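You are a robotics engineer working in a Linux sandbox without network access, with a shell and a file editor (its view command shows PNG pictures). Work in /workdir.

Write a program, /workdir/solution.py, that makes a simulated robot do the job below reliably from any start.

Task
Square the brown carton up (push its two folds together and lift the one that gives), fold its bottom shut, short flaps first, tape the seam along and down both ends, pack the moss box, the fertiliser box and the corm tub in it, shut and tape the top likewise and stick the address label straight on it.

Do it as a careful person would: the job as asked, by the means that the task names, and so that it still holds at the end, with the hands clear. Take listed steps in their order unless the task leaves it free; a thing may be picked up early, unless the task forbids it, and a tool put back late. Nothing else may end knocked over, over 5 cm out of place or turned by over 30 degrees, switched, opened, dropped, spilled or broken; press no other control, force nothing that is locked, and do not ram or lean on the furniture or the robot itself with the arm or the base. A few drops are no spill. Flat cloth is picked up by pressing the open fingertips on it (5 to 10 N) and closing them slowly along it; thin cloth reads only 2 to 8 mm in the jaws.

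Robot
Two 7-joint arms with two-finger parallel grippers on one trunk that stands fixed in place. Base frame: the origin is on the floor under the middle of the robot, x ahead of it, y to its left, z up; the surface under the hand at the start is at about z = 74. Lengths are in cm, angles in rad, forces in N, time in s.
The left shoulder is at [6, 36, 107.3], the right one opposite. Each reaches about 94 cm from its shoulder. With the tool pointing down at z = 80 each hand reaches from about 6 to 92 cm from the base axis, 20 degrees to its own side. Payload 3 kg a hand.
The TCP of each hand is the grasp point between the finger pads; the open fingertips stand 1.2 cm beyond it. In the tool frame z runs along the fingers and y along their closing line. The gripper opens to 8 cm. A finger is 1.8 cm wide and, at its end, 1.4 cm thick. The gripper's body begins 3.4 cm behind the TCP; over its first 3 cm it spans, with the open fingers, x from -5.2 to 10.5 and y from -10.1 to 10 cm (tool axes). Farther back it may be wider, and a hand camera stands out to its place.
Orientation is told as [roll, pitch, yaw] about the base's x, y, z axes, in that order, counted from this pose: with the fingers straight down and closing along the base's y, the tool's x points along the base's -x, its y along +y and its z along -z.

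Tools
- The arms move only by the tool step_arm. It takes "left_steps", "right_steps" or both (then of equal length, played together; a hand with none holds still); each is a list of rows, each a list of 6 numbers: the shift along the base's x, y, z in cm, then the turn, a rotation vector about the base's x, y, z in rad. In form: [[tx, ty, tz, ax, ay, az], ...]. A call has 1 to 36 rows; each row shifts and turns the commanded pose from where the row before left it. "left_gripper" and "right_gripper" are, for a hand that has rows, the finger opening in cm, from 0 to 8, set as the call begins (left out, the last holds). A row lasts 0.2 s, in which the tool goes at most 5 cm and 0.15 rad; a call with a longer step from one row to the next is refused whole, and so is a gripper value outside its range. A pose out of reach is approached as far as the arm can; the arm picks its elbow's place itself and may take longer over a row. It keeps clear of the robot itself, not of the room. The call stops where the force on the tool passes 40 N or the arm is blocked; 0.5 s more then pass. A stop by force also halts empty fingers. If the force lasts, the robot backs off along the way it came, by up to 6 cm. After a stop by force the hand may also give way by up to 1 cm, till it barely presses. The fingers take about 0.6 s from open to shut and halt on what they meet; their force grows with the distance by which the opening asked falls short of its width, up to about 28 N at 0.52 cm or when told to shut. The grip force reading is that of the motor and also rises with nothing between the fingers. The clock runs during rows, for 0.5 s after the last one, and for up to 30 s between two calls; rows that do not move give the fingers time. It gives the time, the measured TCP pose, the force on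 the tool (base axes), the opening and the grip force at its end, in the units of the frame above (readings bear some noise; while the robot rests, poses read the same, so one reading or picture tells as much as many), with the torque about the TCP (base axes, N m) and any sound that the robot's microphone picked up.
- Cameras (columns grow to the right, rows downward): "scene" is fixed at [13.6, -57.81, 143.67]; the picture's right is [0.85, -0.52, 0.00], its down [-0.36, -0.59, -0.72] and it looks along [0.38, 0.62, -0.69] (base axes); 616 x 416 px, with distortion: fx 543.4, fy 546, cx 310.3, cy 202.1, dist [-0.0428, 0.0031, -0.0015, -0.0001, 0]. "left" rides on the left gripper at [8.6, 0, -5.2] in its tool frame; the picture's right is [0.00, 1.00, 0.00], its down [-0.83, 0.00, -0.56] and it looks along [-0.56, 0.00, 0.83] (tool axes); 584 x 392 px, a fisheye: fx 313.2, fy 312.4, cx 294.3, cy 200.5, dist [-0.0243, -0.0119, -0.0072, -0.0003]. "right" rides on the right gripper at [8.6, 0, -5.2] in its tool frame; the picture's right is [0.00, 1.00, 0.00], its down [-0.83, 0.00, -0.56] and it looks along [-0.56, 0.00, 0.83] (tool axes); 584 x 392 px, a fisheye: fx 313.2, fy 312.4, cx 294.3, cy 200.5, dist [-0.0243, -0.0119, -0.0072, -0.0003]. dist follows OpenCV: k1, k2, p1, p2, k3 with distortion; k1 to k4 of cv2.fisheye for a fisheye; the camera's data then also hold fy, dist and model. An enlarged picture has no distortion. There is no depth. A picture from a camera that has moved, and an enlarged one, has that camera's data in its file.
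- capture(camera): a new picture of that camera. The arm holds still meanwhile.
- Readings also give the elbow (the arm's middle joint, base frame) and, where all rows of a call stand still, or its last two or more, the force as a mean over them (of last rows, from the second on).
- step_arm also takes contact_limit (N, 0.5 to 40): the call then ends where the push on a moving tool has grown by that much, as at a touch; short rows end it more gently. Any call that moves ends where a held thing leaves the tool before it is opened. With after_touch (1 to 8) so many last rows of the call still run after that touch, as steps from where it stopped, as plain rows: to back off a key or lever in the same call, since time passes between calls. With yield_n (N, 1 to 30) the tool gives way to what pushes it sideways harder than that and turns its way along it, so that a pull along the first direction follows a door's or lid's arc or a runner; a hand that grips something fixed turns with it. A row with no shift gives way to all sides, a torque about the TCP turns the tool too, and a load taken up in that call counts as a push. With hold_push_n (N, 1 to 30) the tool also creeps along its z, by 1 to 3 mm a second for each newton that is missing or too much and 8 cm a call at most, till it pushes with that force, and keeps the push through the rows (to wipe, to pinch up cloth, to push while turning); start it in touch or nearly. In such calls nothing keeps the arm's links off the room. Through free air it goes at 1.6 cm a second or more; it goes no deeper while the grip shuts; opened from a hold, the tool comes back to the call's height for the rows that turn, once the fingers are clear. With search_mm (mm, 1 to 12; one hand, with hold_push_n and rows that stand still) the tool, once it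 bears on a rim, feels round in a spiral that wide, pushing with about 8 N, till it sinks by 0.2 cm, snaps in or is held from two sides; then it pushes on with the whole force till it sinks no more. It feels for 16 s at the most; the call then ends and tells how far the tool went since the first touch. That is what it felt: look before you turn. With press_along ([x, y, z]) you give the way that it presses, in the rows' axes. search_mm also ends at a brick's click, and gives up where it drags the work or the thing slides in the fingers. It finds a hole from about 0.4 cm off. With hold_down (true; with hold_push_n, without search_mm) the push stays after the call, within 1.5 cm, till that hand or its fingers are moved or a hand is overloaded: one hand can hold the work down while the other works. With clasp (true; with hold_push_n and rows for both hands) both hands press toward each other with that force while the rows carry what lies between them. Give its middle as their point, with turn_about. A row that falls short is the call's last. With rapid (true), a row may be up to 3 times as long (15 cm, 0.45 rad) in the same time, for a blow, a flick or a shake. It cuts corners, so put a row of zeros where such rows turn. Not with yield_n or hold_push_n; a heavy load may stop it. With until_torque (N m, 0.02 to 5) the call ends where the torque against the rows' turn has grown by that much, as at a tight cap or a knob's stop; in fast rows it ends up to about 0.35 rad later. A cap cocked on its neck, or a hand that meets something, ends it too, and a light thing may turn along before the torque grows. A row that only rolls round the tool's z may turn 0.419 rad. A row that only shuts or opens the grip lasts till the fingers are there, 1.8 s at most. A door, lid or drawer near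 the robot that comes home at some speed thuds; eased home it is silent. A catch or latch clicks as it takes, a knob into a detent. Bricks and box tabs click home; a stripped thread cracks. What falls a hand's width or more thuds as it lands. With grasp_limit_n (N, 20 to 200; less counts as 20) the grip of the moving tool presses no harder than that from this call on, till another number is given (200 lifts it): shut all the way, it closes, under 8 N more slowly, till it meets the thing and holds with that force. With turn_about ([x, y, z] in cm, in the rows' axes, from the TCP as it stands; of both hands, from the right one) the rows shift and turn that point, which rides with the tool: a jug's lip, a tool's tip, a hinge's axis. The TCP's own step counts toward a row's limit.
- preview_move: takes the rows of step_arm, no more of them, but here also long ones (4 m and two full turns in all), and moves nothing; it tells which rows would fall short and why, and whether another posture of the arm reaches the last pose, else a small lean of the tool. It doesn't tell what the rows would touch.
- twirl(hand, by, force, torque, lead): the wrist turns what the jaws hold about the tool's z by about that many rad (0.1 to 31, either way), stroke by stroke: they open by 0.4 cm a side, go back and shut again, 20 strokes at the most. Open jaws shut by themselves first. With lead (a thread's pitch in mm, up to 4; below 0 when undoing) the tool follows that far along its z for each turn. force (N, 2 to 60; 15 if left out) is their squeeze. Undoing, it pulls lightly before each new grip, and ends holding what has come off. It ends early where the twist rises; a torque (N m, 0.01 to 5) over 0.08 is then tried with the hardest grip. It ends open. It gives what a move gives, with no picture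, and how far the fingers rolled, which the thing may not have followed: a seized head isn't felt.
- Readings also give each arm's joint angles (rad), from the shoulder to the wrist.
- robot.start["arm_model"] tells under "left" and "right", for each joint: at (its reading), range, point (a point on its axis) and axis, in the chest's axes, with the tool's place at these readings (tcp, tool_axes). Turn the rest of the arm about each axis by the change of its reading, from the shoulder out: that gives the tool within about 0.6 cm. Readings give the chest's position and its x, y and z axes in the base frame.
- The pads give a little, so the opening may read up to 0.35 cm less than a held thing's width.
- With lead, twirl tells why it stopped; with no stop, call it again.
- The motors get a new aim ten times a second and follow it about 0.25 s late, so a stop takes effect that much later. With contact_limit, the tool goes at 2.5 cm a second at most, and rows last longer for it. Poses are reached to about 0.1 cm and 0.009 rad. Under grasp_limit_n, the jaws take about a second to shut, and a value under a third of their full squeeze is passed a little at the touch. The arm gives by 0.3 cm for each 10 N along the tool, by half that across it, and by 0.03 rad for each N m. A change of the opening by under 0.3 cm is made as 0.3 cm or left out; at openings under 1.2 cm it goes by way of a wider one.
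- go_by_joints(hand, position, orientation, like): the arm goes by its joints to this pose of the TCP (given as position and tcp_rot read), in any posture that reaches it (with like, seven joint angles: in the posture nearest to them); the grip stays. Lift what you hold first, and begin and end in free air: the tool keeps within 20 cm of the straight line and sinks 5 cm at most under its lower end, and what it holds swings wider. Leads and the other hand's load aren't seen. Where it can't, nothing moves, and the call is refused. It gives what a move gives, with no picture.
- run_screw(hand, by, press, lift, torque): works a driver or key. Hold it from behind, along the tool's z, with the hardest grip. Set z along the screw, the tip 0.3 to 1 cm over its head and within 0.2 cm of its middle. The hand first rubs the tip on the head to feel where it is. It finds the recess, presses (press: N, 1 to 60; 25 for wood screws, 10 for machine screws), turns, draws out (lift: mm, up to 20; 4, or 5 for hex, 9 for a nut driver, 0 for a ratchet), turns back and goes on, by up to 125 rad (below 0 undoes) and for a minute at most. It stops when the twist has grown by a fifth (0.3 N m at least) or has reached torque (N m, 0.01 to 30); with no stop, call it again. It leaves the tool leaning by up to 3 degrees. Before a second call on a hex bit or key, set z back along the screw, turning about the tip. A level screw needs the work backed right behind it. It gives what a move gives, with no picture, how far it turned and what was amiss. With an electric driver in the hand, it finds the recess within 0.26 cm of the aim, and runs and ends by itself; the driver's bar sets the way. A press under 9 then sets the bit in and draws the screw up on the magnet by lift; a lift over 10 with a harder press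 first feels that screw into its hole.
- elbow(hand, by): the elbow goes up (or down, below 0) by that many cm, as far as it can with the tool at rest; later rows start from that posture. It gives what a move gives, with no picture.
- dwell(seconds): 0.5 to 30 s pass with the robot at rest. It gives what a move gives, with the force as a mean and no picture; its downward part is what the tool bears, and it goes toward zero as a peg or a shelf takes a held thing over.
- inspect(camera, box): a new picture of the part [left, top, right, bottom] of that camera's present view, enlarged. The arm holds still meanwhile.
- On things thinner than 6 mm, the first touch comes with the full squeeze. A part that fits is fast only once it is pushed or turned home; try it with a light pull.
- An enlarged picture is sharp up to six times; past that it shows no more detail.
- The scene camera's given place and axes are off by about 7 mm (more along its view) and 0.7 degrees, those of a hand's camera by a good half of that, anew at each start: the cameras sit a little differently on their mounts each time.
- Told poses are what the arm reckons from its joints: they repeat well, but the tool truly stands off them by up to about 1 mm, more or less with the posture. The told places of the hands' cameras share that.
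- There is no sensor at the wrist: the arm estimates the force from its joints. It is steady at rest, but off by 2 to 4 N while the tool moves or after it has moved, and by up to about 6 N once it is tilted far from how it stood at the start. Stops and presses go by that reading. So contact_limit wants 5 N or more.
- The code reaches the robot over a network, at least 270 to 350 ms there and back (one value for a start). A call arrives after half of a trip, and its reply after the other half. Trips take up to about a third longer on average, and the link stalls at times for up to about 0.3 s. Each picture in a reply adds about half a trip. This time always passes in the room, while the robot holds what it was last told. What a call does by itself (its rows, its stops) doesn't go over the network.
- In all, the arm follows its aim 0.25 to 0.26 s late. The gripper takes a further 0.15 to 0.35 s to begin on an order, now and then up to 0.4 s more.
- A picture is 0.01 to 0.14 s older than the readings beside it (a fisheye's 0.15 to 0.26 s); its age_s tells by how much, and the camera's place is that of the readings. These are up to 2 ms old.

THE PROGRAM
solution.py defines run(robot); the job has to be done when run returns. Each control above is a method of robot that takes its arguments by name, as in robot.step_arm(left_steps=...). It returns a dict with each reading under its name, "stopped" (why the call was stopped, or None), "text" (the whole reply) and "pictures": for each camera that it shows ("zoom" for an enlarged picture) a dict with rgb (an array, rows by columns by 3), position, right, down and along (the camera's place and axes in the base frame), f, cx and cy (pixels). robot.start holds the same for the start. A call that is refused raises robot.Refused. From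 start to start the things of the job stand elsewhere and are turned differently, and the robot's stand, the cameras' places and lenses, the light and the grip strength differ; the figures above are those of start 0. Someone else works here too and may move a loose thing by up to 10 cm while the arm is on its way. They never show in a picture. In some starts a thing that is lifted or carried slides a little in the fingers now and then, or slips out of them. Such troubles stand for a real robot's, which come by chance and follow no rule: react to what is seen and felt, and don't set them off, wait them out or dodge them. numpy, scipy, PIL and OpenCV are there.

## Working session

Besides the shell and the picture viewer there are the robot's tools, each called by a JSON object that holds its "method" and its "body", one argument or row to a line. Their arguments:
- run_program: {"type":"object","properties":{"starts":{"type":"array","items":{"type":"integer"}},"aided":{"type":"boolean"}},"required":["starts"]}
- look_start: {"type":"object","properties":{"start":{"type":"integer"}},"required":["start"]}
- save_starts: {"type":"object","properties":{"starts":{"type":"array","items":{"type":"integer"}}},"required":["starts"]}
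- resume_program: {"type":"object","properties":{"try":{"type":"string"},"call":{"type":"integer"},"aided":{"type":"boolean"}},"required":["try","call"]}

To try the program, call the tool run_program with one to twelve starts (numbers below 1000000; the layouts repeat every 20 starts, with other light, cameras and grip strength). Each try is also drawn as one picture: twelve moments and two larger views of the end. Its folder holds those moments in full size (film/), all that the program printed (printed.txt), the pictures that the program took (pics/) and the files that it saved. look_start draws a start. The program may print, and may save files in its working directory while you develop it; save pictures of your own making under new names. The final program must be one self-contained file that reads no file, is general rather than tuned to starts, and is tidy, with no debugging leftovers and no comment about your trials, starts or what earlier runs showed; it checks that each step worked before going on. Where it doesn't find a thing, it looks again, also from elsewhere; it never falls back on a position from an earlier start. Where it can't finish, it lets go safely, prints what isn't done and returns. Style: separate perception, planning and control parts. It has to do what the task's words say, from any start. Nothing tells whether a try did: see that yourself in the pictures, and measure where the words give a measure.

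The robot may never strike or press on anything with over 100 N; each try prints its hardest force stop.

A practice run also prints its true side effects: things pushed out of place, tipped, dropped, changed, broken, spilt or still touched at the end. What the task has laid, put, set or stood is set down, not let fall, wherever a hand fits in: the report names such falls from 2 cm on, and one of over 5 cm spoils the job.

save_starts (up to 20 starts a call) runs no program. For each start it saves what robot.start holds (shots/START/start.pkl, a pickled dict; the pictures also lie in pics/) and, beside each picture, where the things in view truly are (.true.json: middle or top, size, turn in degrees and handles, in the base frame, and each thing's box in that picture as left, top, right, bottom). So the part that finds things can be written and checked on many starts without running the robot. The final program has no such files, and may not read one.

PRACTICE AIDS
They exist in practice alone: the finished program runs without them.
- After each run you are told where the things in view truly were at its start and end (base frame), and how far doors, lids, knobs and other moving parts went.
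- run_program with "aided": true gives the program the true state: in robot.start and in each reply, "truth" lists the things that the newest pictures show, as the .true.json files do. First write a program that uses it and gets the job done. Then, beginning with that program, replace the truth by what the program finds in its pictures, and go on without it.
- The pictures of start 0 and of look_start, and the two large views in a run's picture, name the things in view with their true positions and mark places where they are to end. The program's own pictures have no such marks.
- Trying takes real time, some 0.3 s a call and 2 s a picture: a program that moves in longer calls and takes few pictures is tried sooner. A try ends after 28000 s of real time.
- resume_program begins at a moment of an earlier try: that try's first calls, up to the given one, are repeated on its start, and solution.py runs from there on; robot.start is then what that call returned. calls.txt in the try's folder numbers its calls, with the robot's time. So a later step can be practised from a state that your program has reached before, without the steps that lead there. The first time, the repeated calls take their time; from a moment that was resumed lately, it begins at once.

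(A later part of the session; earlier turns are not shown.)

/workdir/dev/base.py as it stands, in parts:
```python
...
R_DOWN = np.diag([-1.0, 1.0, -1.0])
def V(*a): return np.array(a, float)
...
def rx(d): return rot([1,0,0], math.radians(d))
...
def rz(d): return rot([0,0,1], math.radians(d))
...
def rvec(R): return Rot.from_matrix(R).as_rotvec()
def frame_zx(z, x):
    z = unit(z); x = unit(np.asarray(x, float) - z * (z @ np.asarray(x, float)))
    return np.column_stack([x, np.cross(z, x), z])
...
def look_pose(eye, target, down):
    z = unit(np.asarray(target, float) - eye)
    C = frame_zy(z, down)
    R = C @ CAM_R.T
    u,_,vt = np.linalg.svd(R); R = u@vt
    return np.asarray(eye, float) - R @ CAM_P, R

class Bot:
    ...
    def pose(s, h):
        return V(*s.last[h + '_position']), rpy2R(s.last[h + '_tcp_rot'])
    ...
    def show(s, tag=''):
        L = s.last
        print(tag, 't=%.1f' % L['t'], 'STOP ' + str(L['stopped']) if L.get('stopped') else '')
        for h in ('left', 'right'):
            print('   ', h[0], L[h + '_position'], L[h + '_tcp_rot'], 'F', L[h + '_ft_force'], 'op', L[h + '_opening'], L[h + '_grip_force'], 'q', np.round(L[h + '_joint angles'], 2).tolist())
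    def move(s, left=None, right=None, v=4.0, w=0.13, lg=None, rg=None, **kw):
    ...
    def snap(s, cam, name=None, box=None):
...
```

```bash
cd /workdir; ls runs/002_start5 runs/002_start5/*/ | head -80; cat runs/002_start5/calls.txt | head -5; cat > dev/tile.py <<'EOF'
import sys,cv2,numpy as np
# tile.py out cols scale files...
out,cols,sc=sys.argv[1],int(sys.argv[2]),float(sys.argv[3])
ims=[cv2.imread(f) for f in sys.argv[4:]]
W,H=int(600*sc),int(400*sc)
T=[]
for f,im in zip(sys.argv[4:],ims):
    c=np.zeros((H,W,3),np.uint8)
    if im is not None:
        k=min(W/im.shape[1],H/im.shape[0]); r=cv2.resize(im,None,fx=k,fy=k,interpolation=cv2.INTER_CUBIC if k>1 else cv2.INTER_AREA)[:H,:W]
        c[:r.shape[0],:r.shape[1]]=r
    cv2.putText(c,'/'.join(f.split('/')[-2:])[-28:-4],(4,14),0,0.45,(0,255,255),1); T.append(c)
while len(T)%cols: T.append(np.zeros((H,W,3),np.uint8))
cv2.imwrite(out,np.vstack([np.hstack(T[i:i+cols]) for i in range(0,len(T),cols)]))
EOF
cd runs/002_start5; python3 ../../dev/tile.py /tmp/a.png 2 1.4 leaf.png leafz1.png leafz2.png leafz3.png;  python3 ../../dev/tile.py /tmp/b.png 2 1.4 gun1.png gun2.png gun2z.png gun3.png gun3z.png lab1z.png
```

```text
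runs/002_start5:
calls.txt
film
film.png
gun1.pkl
gun1.png
gun2.pkl
gun2.png
gun2z.pkl
gun2z.png
gun3.pkl
gun3.png
gun3z.pkl
gun3z.png
lab1.pkl
lab1.png
lab1z.pkl
lab1z.png
leaf.pkl
leaf.png
leafz1.pkl
leafz1.png
leafz2.pkl
leafz2.png
leafz3.pkl
leafz3.png
pics
printed.txt
sc.pkl
sc.png
solution.py

runs/002_start5/film/:
00_0s.png
01_0s.png
02_6s.png
03_6s.png
04_13s.png
05_13s.png
06_19s.png
07_19s.png
08_21s.png
09_21s.png
10_21s.png
11_21s.png

runs/002_start5/pics/:
000_left.json
000_left.png
000_right.json
000_right.png
000_scene.json
000_scene.png
002_right.json
002_right.png
003_zoom.json
003_zoom.png
004_zoom.json
004_zoom.png
005_zoom.json
005_zoom.png
008_right.json
008_right.png
010_right.json
010_right.png
011_zoom.json
011_zoom.png
014_right.json
014_right.png
015_zoom.json
015_zoom.png
019_left.json
019_left.png
020_zoom.json
020_zoom.png
021_scene.json
021_scene.png
1 1.5 s step_arm
2 1.8 s capture
3 2.3 s inspect
4 2.7 s inspect
5 3.2 s inspect
```

View /tmp/a.png

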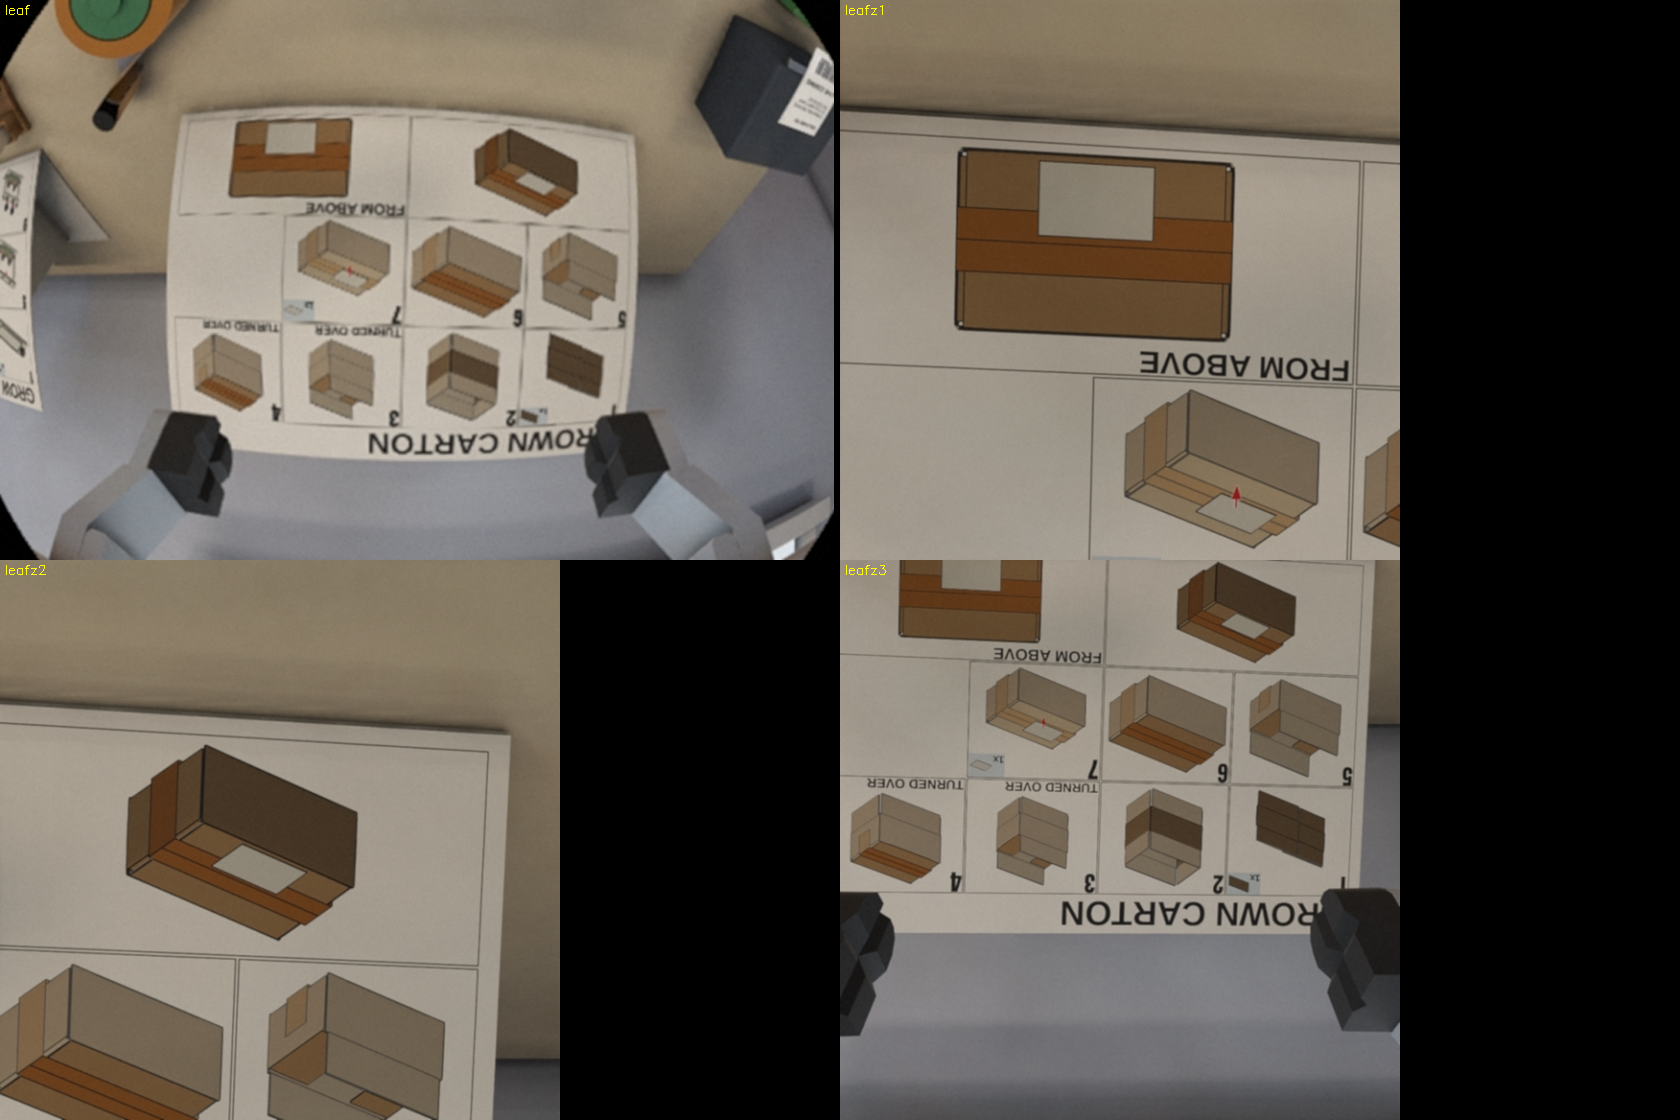

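View /tmp/b.png

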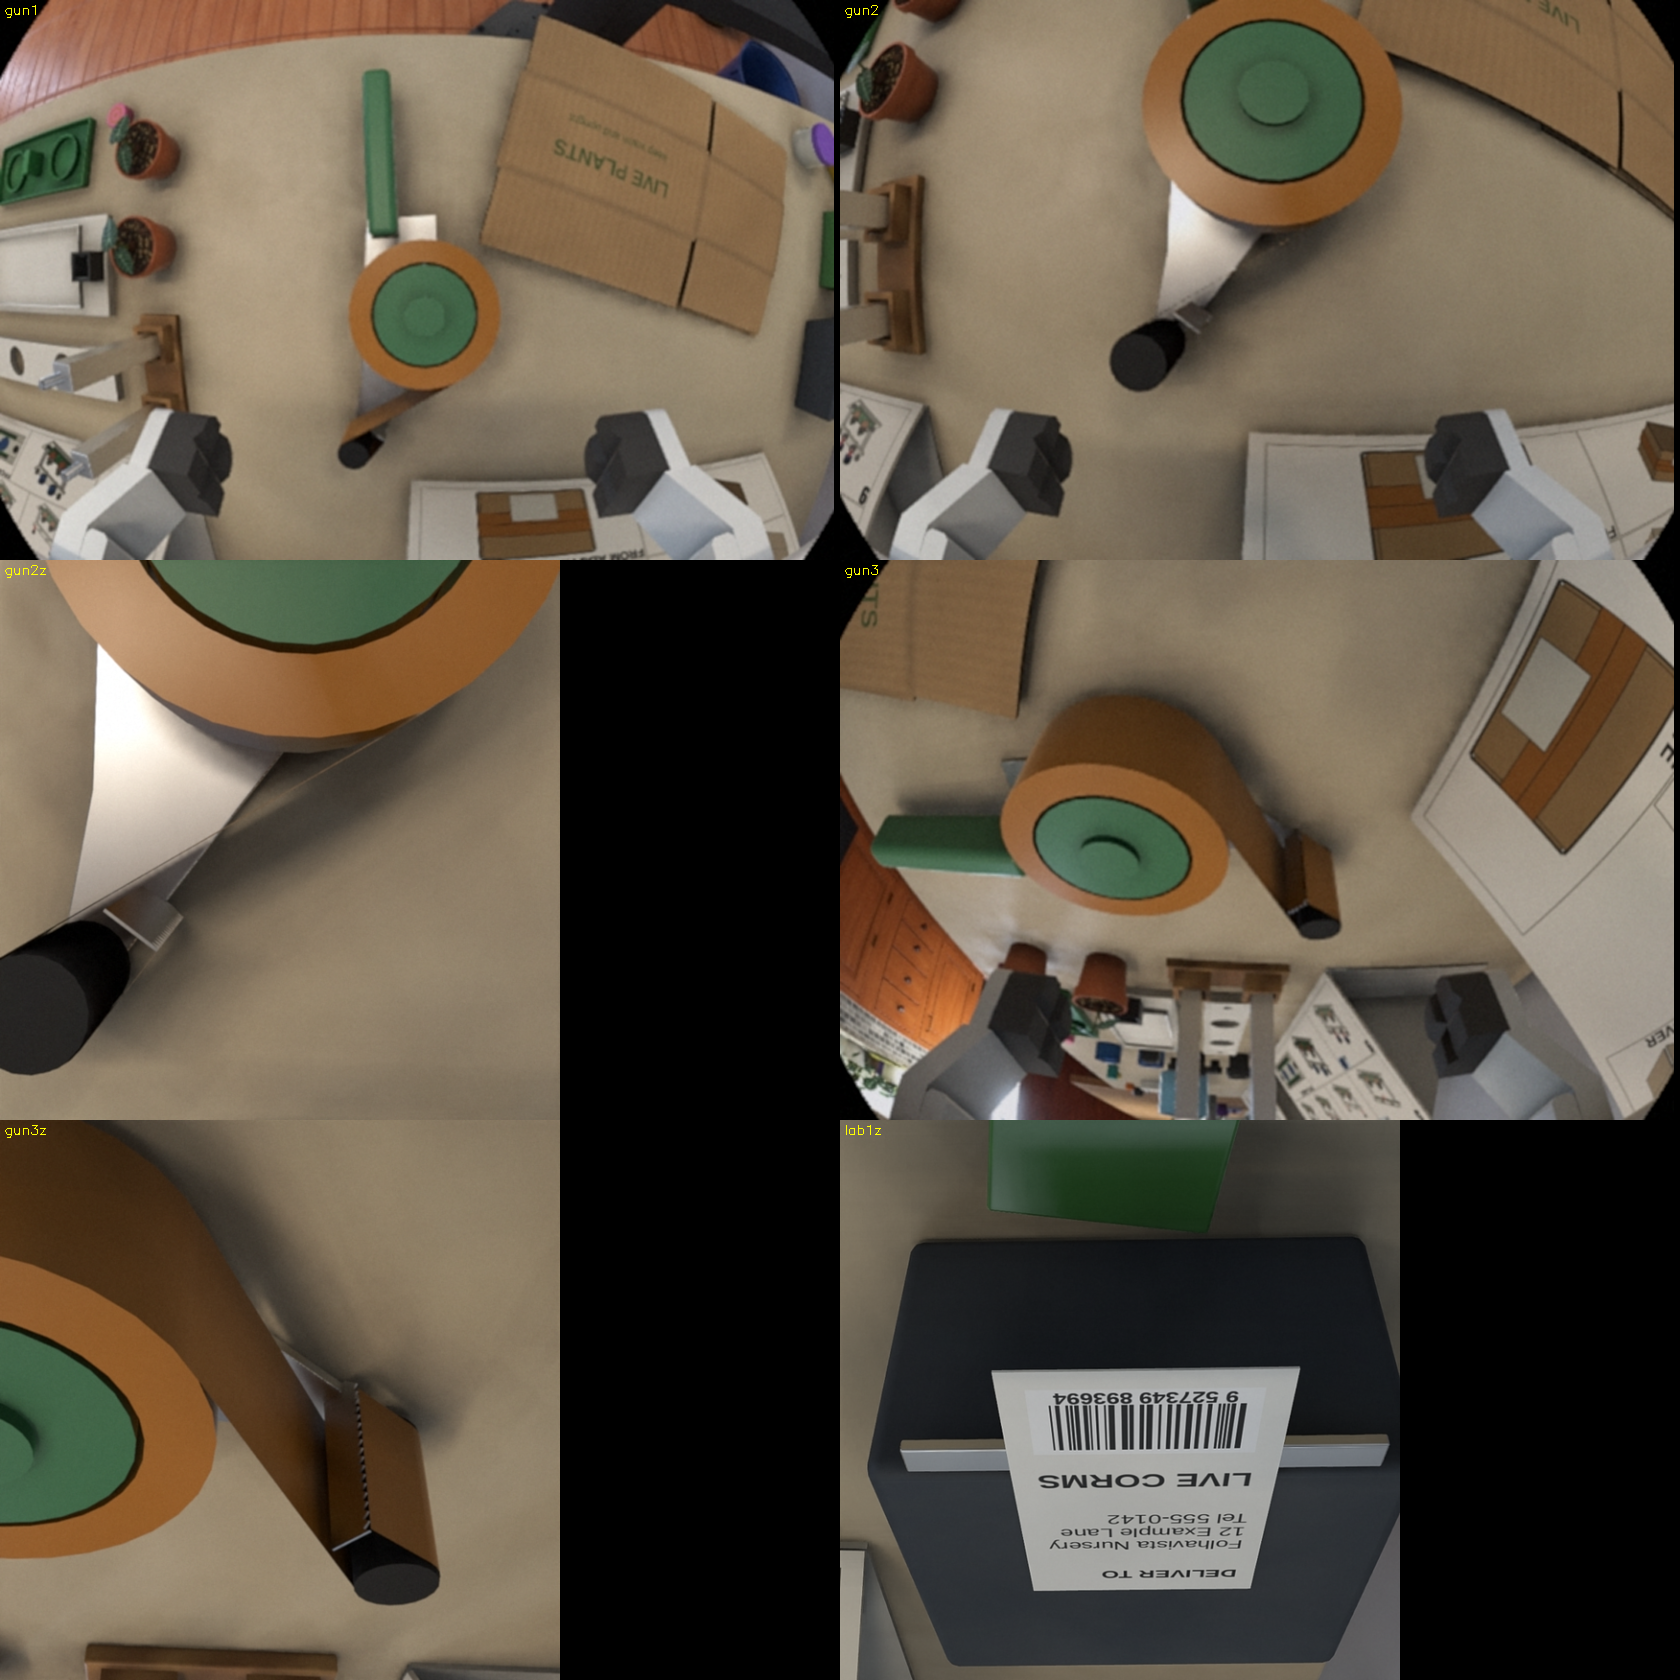

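```bash
cd /workdir; cat > dev/cam.py <<'EOF'
import numpy as np, cv2, pickle
def axes(pic):
    C=np.column_stack([pic['right'],pic['down'],pic['along']]).astype(float)
    u,_,vt=np.linalg.svd(C); return u@vt
def project(pic,P):
    P=np.asarray(P,float); q=(P-np.asarray(pic['position']))@axes(pic)
    x,y,z=q[...,0],q[...,1],q[...,2]
    m=pic.get('model'); k=pic.get('dist')
    if m=='fisheye':
        r=np.hypot(x,y)+1e-12; th=np.arctan2(r,z); t2=th*th
        d=th*(1+t2*(k[0]+t2*(k[1]+t2*(k[2]+t2*k[3])))); a,b=x/r*d,y/r*d
    else:
        a,b=x/z,y/z
        if m=='radial':
            r2=a*a+b*b; g=1+r2*(k[0]+r2*(k[1]+r2*k[4]))
            a,b=a*g+2*k[2]*a*b+k[3]*(r2+2*a*a),b*g+k[2]*(r2+2*b*b)+2*k[3]*a*b
    return np.stack([pic['f']*a+pic['cx'],pic.get('fy',pic['f'])*b+pic['cy']],-1)
def ray(pic,uv):
    uv=np.asarray(uv,float); a=(uv[...,0]-pic['cx'])/pic['f']; b=(uv[...,1]-pic['cy'])/pic.get('fy',pic['f'])
    m=pic.get('model'); k=pic.get('dist')
    if m=='fisheye':
        d=np.hypot(a,b)+1e-12; th=d.copy()
        for _ in range(12):
            t2=th*th; th=d/(1+t2*(k[0]+t2*(k[1]+t2*(k[2]+t2*k[3]))))
        q=np.stack([a/d*np.sin(th),b/d*np.sin(th),np.cos(th)],-1)
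    else:
        if m=='radial':
            a0,b0=a,b
            for _ in range(8):
                r2=a*a+b*b; g=1+r2*(k[0]+r2*(k[1]+r2*k[4]))
                a,b=(a0-2*k[2]*a*b-k[3]*(r2+2*a*a))/g,(b0-k[2]*(r2+2*b*b)-2*k[3]*a*b)/g
        q=np.stack([a,b,np.ones_like(a)],-1); q/=np.linalg.norm(q,axis=-1,keepdims=True)
    return q@axes(pic).T
def ortho(pic,o,e1,e2,r1,r2,res):
    s=np.arange(r1[0],r1[1],res); t=np.arange(r2[1],r2[0],-res)
    S,T=np.meshgrid(s,t); P=np.asarray(o)+S[...,None]*np.asarray(e1)+T[...,None]*np.asarray(e2)
    uv=project(pic,P).astype(np.float32)
    im=cv2.remap(pic['rgb'][:,:,::-1].copy(),uv[...,0],uv[...,1],cv2.INTER_CUBIC)
    return im
def grid(im,r1,r2,res,step=1):
    im=im.copy()
    for s in range(int(np.ceil(r1[0])),int(r1[1])+1):
        if s%step: continue
        x=int((s-r1[0])/res); cv2.line(im,(x,0),(x,8),(0,255,255),1); cv2.putText(im,str(s),(x+1,20),0,0.35,(0,255,255),1)
        for t in range(int(np.ceil(r2[0])),int(r2[1])+1):
            if t%step==0: cv2.circle(im,(x,int((r2[1]-t)/res)),1,(255,255,0),-1)
    for t in range(int(np.ceil(r2[0])),int(r2[1])+1):
        if t%step==0: cv2.putText(im,str(t),(0,int((r2[1]-t)/res)+4),0,0.35,(0,255,255),1)
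    return im
def load(f): return pickle.load(open(f,'rb'))
EOF
cd dev; python3 -c "
from cam import *
d='../runs/002_start5/'
a=np.radians(3); e1=np.array([np.cos(a),np.sin(a),0]); e2=np.array([-np.sin(a),np.cos(a),0])
r1,r2,res=(-17,17),(-8,8),0.025
o=[]
for n,z in (('gun1',79.5),('gun2',79.5)):
    p=load(d+n+'.pkl')['pic']
    o.append(grid(ortho(p,[49.9,-36.2,z],e1,e2,r1,r2,res),r1,r2,res))
cv2.imwrite('/tmp/a.png',np.vstack(o))
p=load(d+'gun2z.pkl')['pic']; print({k:(v if k!='rgb' else v.shape) for k,v in p.items()})
p=load(d+'gun2.pkl'); print(p['pic']['position'], [t for t in p['truth'] if 'gun' in t['name']])
print(cv2.imread(d+'film.png').shape, cv2.imread(d+'film/02_6s.png').shape)
"
```

```text
{'position': array([ 59.95, -35.91,  98.06]), 'right': array([ 7.0e-04,  1.0e+00, -3.4e-03]), 'down': array([ 9.988e-01, -5.000e-04,  4.910e-02]), 'along': array([ 0.0491, -0.0034, -0.9988]), 'f': 912.8, 'cx': 289.4, 'cy': 309.3, 'age_s': 0.234, 'rgb': (584, 584, 3)}
[ 59.96 -35.91  98.06] [{'name': 'green tape gun', 'centre': [49.9, -36.2, 76.9], 'size': [30.7, 12.5, 5.8], 'yaw': 3.0, 'tilt': 0, 'foot_top_z': [74.0, 79.8], 'handles': [[40.6, -38.5, 76.9]]}]
(1000, 1280, 3) (400, 640, 3)
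```

View /tmp/a.png

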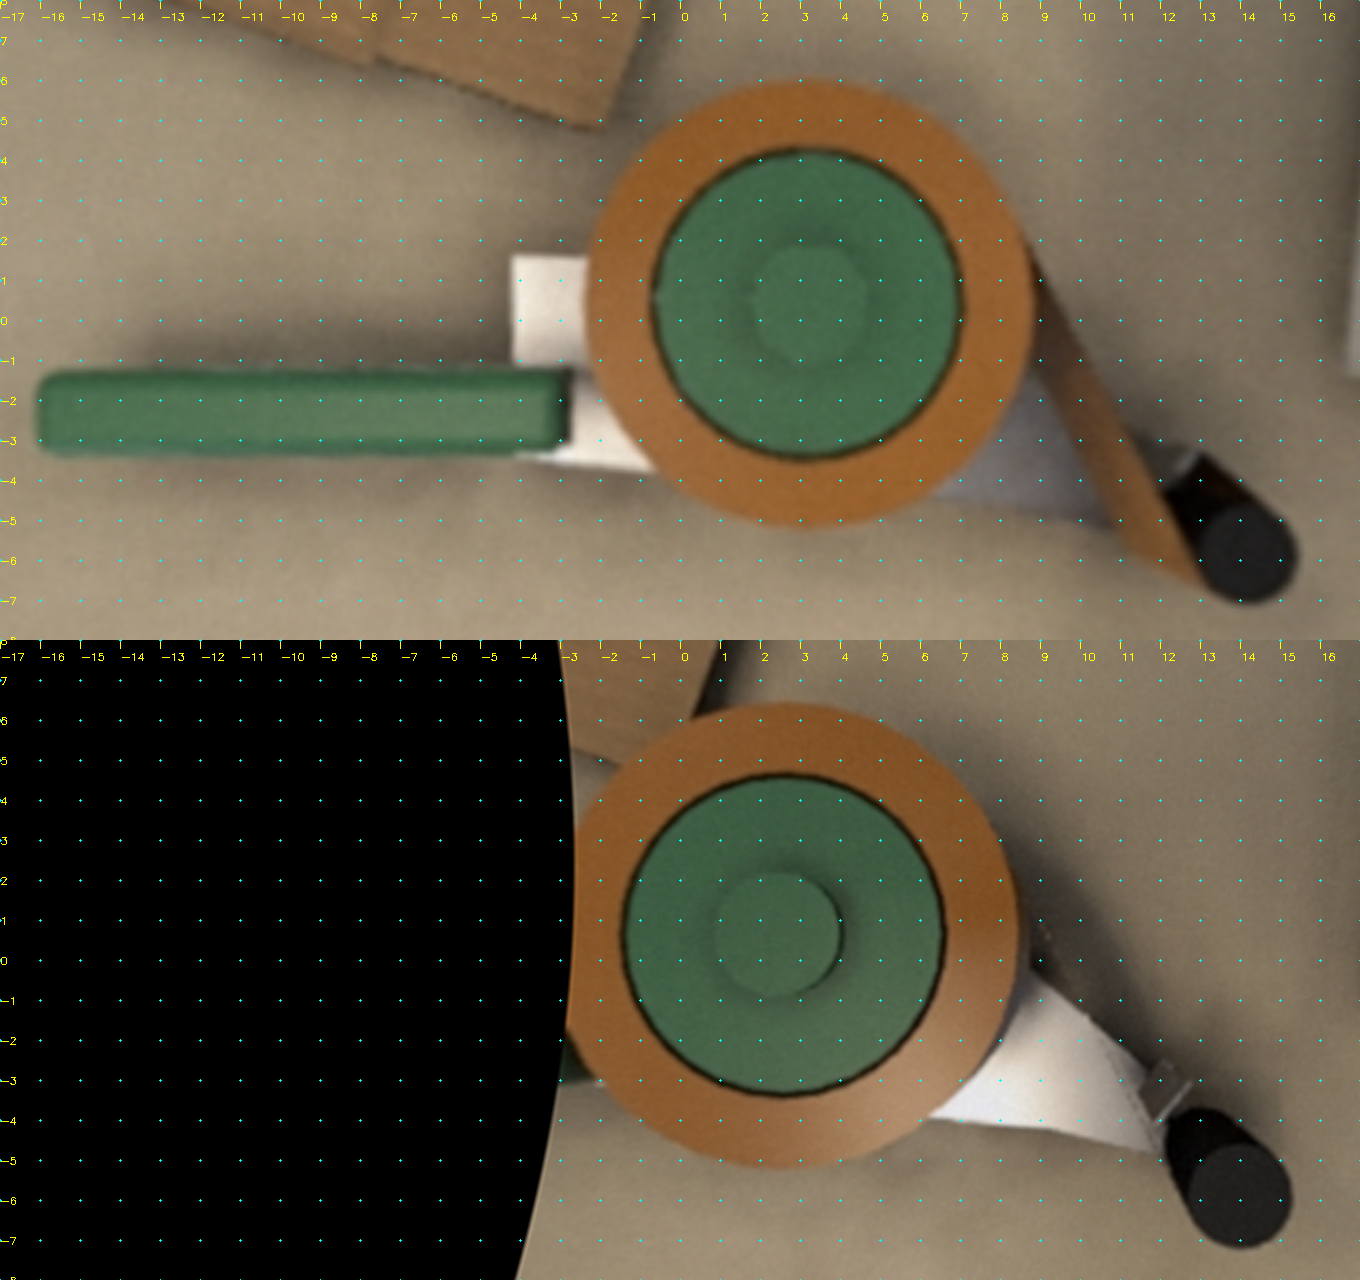

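View /workdir/runs/002_start5/film.png

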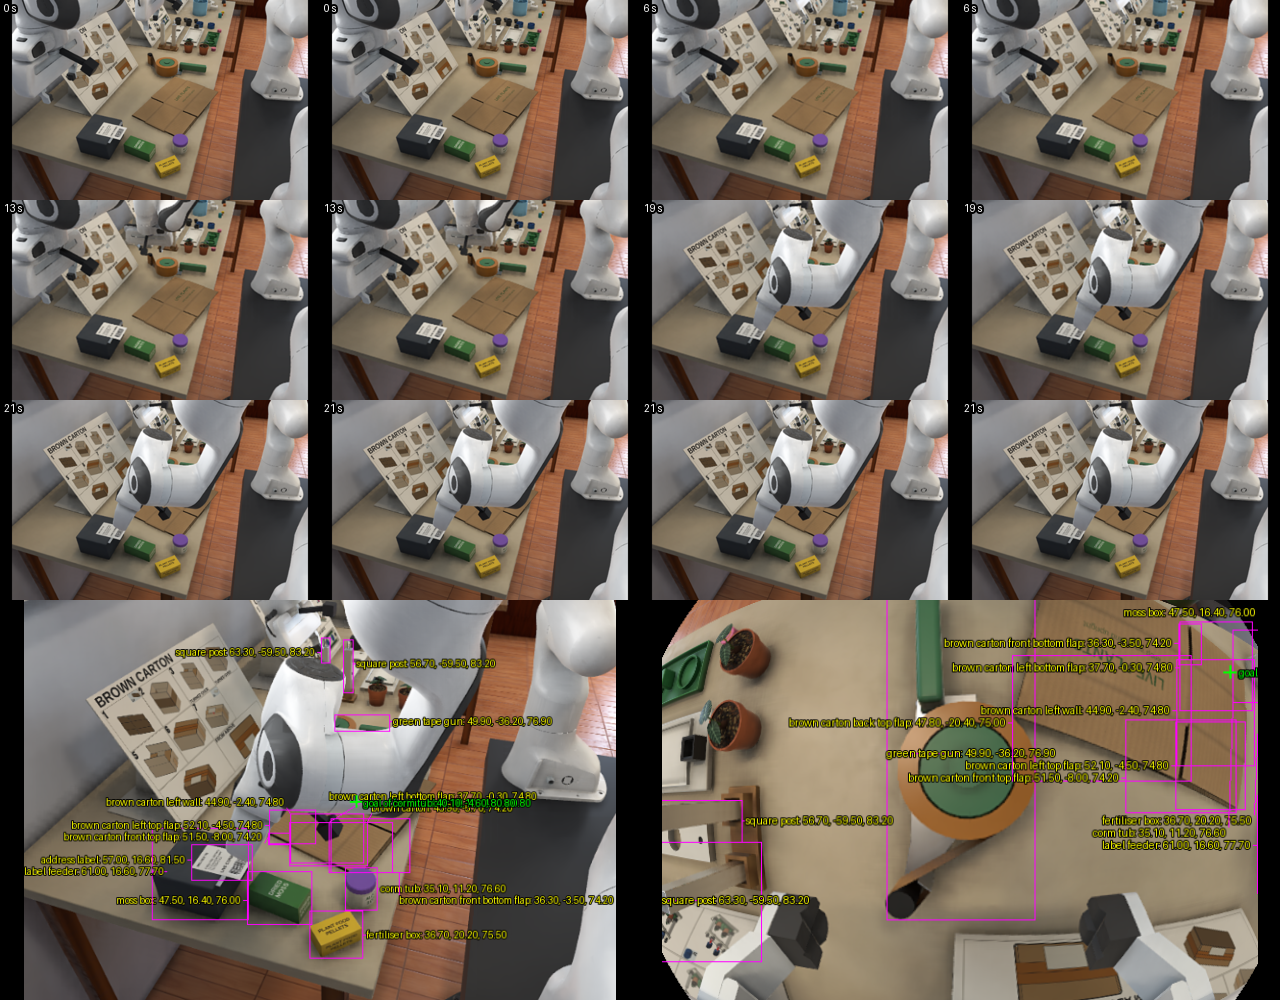

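```bash
cd /workdir; cat > dev/e2.py <<'EOF'
import time
def run(robot):
    b = Bot(robot)
    def probe(R, tag, op, z0):
        P = V(56,-12,0)
        b.move(right=(P+V(0,0,90), b.cmd['right'][1]), rg=op)
        b.move(right=(P+V(0,0,90), R))
        b.move(right=(P+V(0,0,z0), R))
        b.move(right=(P+V(0,0,73), R), v=0.5, contact_limit=6)
        p,Rm = b.pose('right')
        print(tag, 'op',op,'h=%.2f'%(p[2]-74), 'F',b.last['right_ft_force'], 'M', b.last['right_moment'], 'err', np.round(rvec(Rm@R.T),3), np.round(p-P,1))
    Z = rz(90)@R_DOWN   # camera toward -y
    probe(R_DOWN,'down',0,77); probe(R_DOWN,'down',8,77)
    for a in (15,30,45,60,75):
        probe(rx(a)@rz(-90)@R_DOWN,'camera up, tilt %d'%a,0,77+a/15)
    for a in (15,30):
        probe(rx(a)@rz(90)@R_DOWN,'camera down, tilt %d'%a,0,78+a/8)
    for a in (10,20,30,45):
        probe(rx(a)@R_DOWN,'roll %d'%a,0,78+a/8)
    b.move(right=(V(50,-20,100), R_DOWN), rg=4)
    b.move(left=look_pose(V(50,5,97), V(50,-20,103), V(0,0,1))); b.show()
    b.snap('left','h1'); b.snap('left','h1z',[220,150,360,280])
    b.move(right=(V(50,-20,100), rz(-90)@R_DOWN)); b.show()
    b.snap('left','h2'); b.snap('left','h2z',[220,150,360,280])
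EOF
./mk dev/base.py dev/e2.py
```

```text
(no output)
```

{"method": "run_program", "body": {
  "starts": [18]
}}

```text
start 18: the program ran to its end; ended at 116 s after 59 calls; force stops 2, the hardest at 40 N; side effects: none; picture: runs/003_start18/film.png
truly, at the start (base frame, cm): brown carton middle [37.1, -14.3, 74.2], turned -75.0 degrees; moss box middle [31.6, 9.0, 76.0], turned -79.0 degrees; brown carton inside top [33.3, -15.4, 80.8], turned -75.0 degrees; fertiliser box middle [36.9, 1.1, 75.5], turned -7.0 degrees; corm tub middle [46.1, 2.6, 76.6], turned 83.0 degrees; address label middle [53.8, 8.3, 81.5], turned -92.0 degrees; label feeder middle [57.8, 8.1, 77.7], turned -92.0 degrees; brown carton back top flap middle [48.1, -24.8, 75.0], turned to 0.0 degrees (shut 90.0, open 0.0); carton leaflet middle [76.7, -24.7, 87.3], turned -81.0 degrees; brown carton back wall middle [40.5, -26.9, 75.0], turned to 178.0 degrees (shut 90.0, open 0.0); brown carton right wall middle [41.5, -30.3, 74.4], turned to 2.0 degrees (shut 90.0, open 0.0); brown carton left top flap middle [43.4, -9.0, 74.8], turned to 0.0 degrees (shut 90.0, open 0.0); brown carton front top flap middle [44.7, -12.3, 74.2], turned to 0.0 degrees (shut 90.0, open 0.0); brown carton back bottom flap middle [32.9, -28.9, 75.0], turned to 0.0 degrees (shut 90.0, open 0.0); brown carton right bottom flap middle [34.2, -32.2, 74.4], turned to -0.0 degrees (shut 90.0, open 0.0); brown carton left wall middle [36.2, -10.9, 74.8], turned to 2.0 degrees (shut 90.0, open 0.0)
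truly, at the end (base frame, cm): brown carton middle [37.1, -14.3, 74.2], turned -75.0 degrees; moss box middle [31.6, 9.0, 76.0], turned -79.0 degrees; brown carton inside top [33.3, -15.4, 80.8], turned -75.0 degrees; fertiliser box middle [36.9, 1.1, 75.5], turned -7.0 degrees; corm tub middle [46.1, 2.6, 76.6], turned 83.0 degrees; address label middle [53.8, 8.3, 81.5], turned -92.0 degrees; brown carton back top flap middle [48.1, -24.8, 75.0], turned to 0.0 degrees (shut 90.0, open 0.0); brown carton front top flap middle [44.7, -12.3, 74.2], turned to 0.0 degrees (shut 90.0, open 0.0); brown carton back wall middle [40.5, -26.9, 75.0], turned to 178.0 degrees (shut 90.0, open 0.0); brown carton left top flap middle [43.4, -9.0, 74.8], turned to 0.0 degrees (shut 90.0, open 0.0); brown carton right wall middle [41.5, -30.3, 74.4], turned to 2.0 degrees (shut 90.0, open 0.0); label feeder middle [57.8, 8.1, 77.7], turned -92.0 degrees; brown carton left wall middle [36.2, -10.9, 74.8], turned to 2.0 degrees (shut 90.0, open 0.0); brown carton back bottom flap middle [32.9, -28.9, 75.0], turned to 0.0 degrees (shut 90.0, open 0.0); carton leaflet middle [76.7, -24.7, 87.3], turned -81.0 degrees; brown carton right bottom flap middle [34.2, -32.2, 74.4], turned to -0.0 degrees (shut 90.0, open 0.0)
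truly, parts that move: brown carton back top flap turns from 90 (shut) to 0 (open) degrees: 0 at the start, 0 to 0 on the way, 0 at the end; brown carton back wall turns from 90 (shut) to 0 (open) degrees: 178 at the start, 178 to 178 on the way, 178 at the end; brown carton right wall turns from 90 (shut) to 0 (open) degrees: 2 at the start, 2 to 2 on the way, 2 at the end; brown carton left top flap turns from 90 (shut) to 0 (open) degrees: 0 at the start, 0 to 0 on the way, 0 at the end; brown carton front top flap turns from 90 (shut) to 0 (open) degrees: 0 at the start, 0 to 0 on the way, 0 at the end; brown carton back bottom flap turns from 90 (shut) to 0 (open) degrees: 0 at the start, 0 to 0 on the way, 0 at the end; brown carton right bottom flap turns from 90 (shut) to 0 (open) degrees: -0 at the start, -0 to -0 on the way, -0 at the end; brown carton left wall turns from 90 (shut) to 0 (open) degrees: 2 at the start, 2 to 2 on the way, 2 at the end
 row 10 (right hand): the force on the tool changed by as much as was asked; the commanded pose now lies on the row's line, as far along as the tool got
camera up, tilt 75 op 0 h=3.76 F [2.4, -1.7, -1.2] M [0.24, 0.14, -0.04] err [-0.002 -0.001 -0.   ] [-0.   0.  77.8]
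stopped: stopped in row 11 (right hand): the force on the tool changed by as much as was asked; the commanded pose now lies on the row's line, as far along as the tool got
camera down, tilt 15 op 0 h=1.37 F [1.3, -0.2, -0.4] M [0.07, 0.31, 0.05] err [-0.002  0.004 -0.001] [-0.   0.1 75.4]
stopped: stopped in row 15 (right hand): the force on the tool changed by as much as was asked; the commanded pose now lies on the row's line, as far along as the tool got
camera down, tilt 30 op 0 h=1.45 F [-1.0, -0.9, -1.2] M [0.26, 0.06, -0.26] err [-0.002 -0.004 -0.001] [ 0.  -0.1 75.4]
stopped: stopped in row 10 (right hand): the force on the tool changed by as much as was asked; the commanded pose now lies on the row's line, as far along as the tool got
roll 10 op 0 h=1.38 F [-0.2, 1.0, -1.8] M [0.11, 0.24, -0.14] err [-0.002  0.    -0.002] [-0.1  0.1 75.4]
stopped: stopped in row 12 (right hand): the force on the tool changed by as much as was asked; the commanded pose now lies on the row's line, as far along as the tool got
roll 20 op 0 h=1.55 F [1.5, -1.8, -0.5] M [0.4, 0.33, 0.12] err [-0.    -0.004 -0.002] [ 0.1 -0.1 75.6]
stopped: stopped in row 14 (right hand): the force on the tool changed by as much as was asked; the commanded pose now lies on the row's line, as far along as the tool got
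roll 30 op 0 h=1.67 F [2.3, -0.5, -0.3] M [0.11, 0.28, -0.04] err [0.003 0.    0.002] [-0.   0.1 75.7]
stopped: stopped in row 14 (right hand): the force on the tool changed by as much as was asked; the commanded pose now lies on the row's line, as far along as the tool got
roll 45 op 0 h=4.04 F [1.7, -0.8, -1.1] M [0.17, 0.15, -0.03] err [-0.008  0.007  0.004] [ 0. -0. 78.]
 t=110.0 
    l [50.01, -2.87, 103.21] [-0.005, -1.21, -1.56] F [1.1, -1.2, -0.9] op 8.01 0.1 q [0.24, 0.08, 0.28, 2.3, 1.68, 0.93, -2.32]
    r [49.99, -20.01, 100.02] [0.005, -0.007, -0.002] F [-0.3, -0.9, -1.3] op 3.99 0.2 q [0.12, -0.15, 0.22, 2.44, 0.05, 0.84, 0.31]
 t=114.6 
    l [49.99, -2.88, 103.22] [-0.003, -1.208, -1.564] F [1.1, -0.2, -0.5] op 8.01 0.0 q [0.24, 0.08, 0.28, 2.3, 1.68, 0.93, -2.32]
    r [49.98, -19.96, 100.03] [0.007, -0.009, -1.567] F [0.1, -0.3, -1.4] op 3.99 0.3 q [0.0, -0.16, 0.35, 2.44, 0.06, 0.85, 1.88]
```

```bash
cd /workdir; ls runs
```

```text
002_start5
003_start18
```

```bash
cd /workdir/runs/003_start18; grep -v "^stopped: stopped in row.*as was asked" printed.txt | cut -c1-250; python3 ../../dev/tile.py /tmp/a.png 2 1.3 h1.png h1z.png h2.png h2z.png
```

```text
stopped: stopped in row 5 (right hand): the force on the tool passed its limit at 40 N (the readings are from after the stop); the commanded pose is now the measured one
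down op 0 h=1.20 F [-0.2, -0.7, -0.9] M [0.25, 0.14, -0.12] err [ 0.     0.001 -0.002] [ 0.1 -0.1 75.2]
stopped: stopped in row 6 (right hand): the force on the tool passed its limit at 40 N (the readings are from after the stop); the commanded pose is now the measured one
down op 8 h=1.19 F [-0.7, -0.3, -1.5] M [0.06, 0.32, -0.03] err [-0.003  0.002 -0.002] [-0.   0.1 75.2]
camera up, tilt 15 op 0 h=1.38 F [1.9, -1.3, -1.8] M [0.38, 0.39, 0.0] err [-0.004  0.002  0.   ] [-0.1 -0.  75.4]
camera up, tilt 30 op 0 h=1.47 F [0.5, -1.4, -0.3] M [0.21, 0.15, 0.0] err [ 0.    -0.003  0.001] [ 0.  -0.  75.5]
camera up, tilt 45 op 0 h=1.42 F [1.2, -1.2, -1.5] M [0.4, 0.32, 0.17] err [0.006 0.004 0.002] [ 0.   0.  75.4]
camera up, tilt 60 op 0 h=2.17 F [1.3, -1.9, -0.6] M [0.3, 0.13, -0.17] err [-0.001 -0.001 -0.004] [ 0.1  0.  76.2]
camera up, tilt 75 op 0 h=3.76 F [2.4, -1.7, -1.2] M [0.24, 0.14, -0.04] err [-0.002 -0.001 -0.   ] [-0.   0.  77.8]
camera down, tilt 15 op 0 h=1.37 F [1.3, -0.2, -0.4] M [0.07, 0.31, 0.05] err [-0.002  0.004 -0.001] [-0.   0.1 75.4]
camera down, tilt 30 op 0 h=1.45 F [-1.0, -0.9, -1.2] M [0.26, 0.06, -0.26] err [-0.002 -0.004 -0.001] [ 0.  -0.1 75.4]
roll 10 op 0 h=1.38 F [-0.2, 1.0, -1.8] M [0.11, 0.24, -0.14] err [-0.002  0.    -0.002] [-0.1  0.1 75.4]
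roll 20 op 0 h=1.55 F [1.5, -1.8, -0.5] M [0.4, 0.33, 0.12] err [-0.    -0.004 -0.002] [ 0.1 -0.1 75.6]
roll 30 op 0 h=1.67 F [2.3, -0.5, -0.3] M [0.11, 0.28, -0.04] err [0.003 0.    0.002] [-0.   0.1 75.7]
roll 45 op 0 h=4.04 F [1.7, -0.8, -1.1] M [0.17, 0.15, -0.03] err [-0.008  0.007  0.004] [ 0. -0. 78.]
 t=110.0 
    l [50.01, -2.87, 103.21] [-0.005, -1.21, -1.56] F [1.1, -1.2, -0.9] op 8.01 0.1 q [0.24, 0.08, 0.28, 2.3, 1.68, 0.93, -2.32]
    r [49.99, -20.01, 100.02] [0.005, -0.007, -0.002] F [-0.3, -0.9, -1.3] op 3.99 0.2 q [0.12, -0.15, 0.22, 2.44, 0.05, 0.84, 0.31]
 t=114.6 
    l [49.99, -2.88, 103.22] [-0.003, -1.208, -1.564] F [1.1, -0.2, -0.5] op 8.01 0.0 q [0.24, 0.08, 0.28, 2.3, 1.68, 0.93, -2.32]
    r [49.98, -19.96, 100.03] [0.007, -0.009, -1.567] F [0.1, -0.3, -1.4] op 3.99 0.3 q [0.0, -0.16, 0.35, 2.44, 0.06, 0.85, 1.88]
```

View /tmp/a.png

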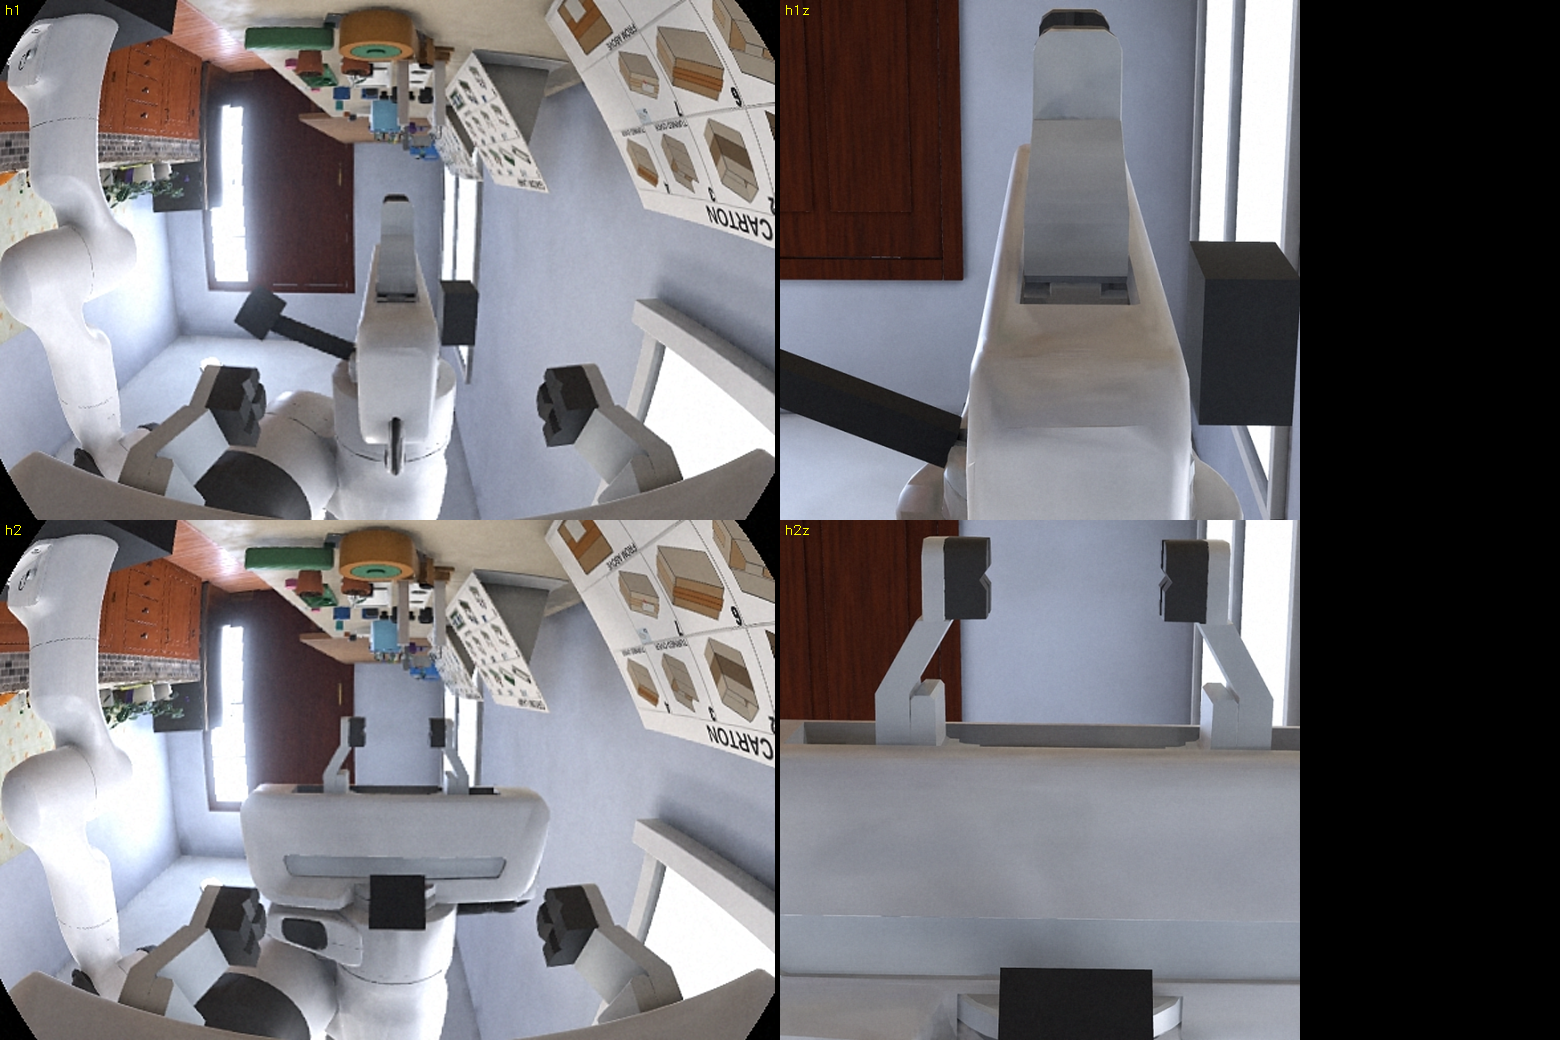

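```bash
cd /workdir; cat >> dev/base.py <<'EOF'

def tru(b, tag='', cams=('scene',), name=None):
    T = {}
    for c in cams:
        rep = b.r.capture(camera=c)
        for x in rep.get('truth') or []: T[x['name']] = x
        if name: cv2.imwrite('%s_%s.png' % (name, c), rep['pictures'][c]['rgb'][:, :, ::-1])
    s = ''
    for n, x in sorted(T.items()):
        if n == 'brown carton': s += 'C%s y%s t%s ' % (x['centre'], x['yaw'], x['tilt'])
        elif 'now' in x: s += ''.join(w[0] for w in n.split()[2:]).upper() + '=%g ' % x['now']
        elif not any(k in n for k in ('moss', 'fert', 'corm', 'label', 'gun', 'leaflet', 'post', 'inside', 'pot')): s += '[%s %s]' % (n, x)
    L = b.last
    print('##', tag, s, 'FL', L['left_ft_force'], 'FR', L['right_ft_force'])
    return T
def truth0(robot):
    return {x['name']: x for x in robot.start['truth']}
EOF
cat > dev/e3.py <<'EOF'
def run(robot):
    b = Bot(robot)
    T = truth0(robot)['brown carton']
    c = V(*T['centre']); c[2]=74; yw = math.radians(T['yaw'])
    e = V(math.cos(yw), math.sin(yw), 0); Z = V(0,0,1)
    RL = frame_zx(-Z, -e); RR = frame_zx(-Z, e)
    PL = c - 10*e; PR = c+23*e; H = c+10*e+0.2*Z
    b.move(left=(PL-2*e+12*Z, RL), right=(PR+2*e+12*Z, RR), lg=4, rg=4)
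    b.move(left=(PL-2*e+1.35*Z, RL), right=(PR+2*e+1.35*Z, RR))
    b.move(left=(PL-1.1*e+1.35*Z, RL), v=0.3)
    b.snap('right','r0'); b.snap('left','l0'); tru(b,'pre')
    b.move(right=(PR-0.5*e+1.35*Z, RR), v=0.1, contact_limit=8); b.show()
    tru(b,'touch', name='a'); b.snap('right','r1')
    p0 = b.cmd['right'][0].copy(); print('touch at', (p0-c)@e)
    def arc(t): 
        t=math.radians(t); return 13*(math.cos(t)*e+math.sin(t)*Z)
    for t in (6,12,20,30,45):
        b.move(right=(p0+arc(t)-arc(2), RR), v=1)
        tru(b,'arc%d'%t, name='b%d'%t)
    b.snap('right','r2')
    b.move(right=(b.cmd['right'][0]+8*e+4*Z, RR), v=1)
    tru(b,'rel', name='c')
    robot.dwell(seconds=5); tru(b,'rel5')
EOF
./mk dev/base.py dev/e3.py; cat > last <<'EOF'
#!/bin/bash
ls -d /workdir/runs/* | sort | tail -${1:-1} | head -1
EOF
chmod +x last
```

```text
(no output)
```

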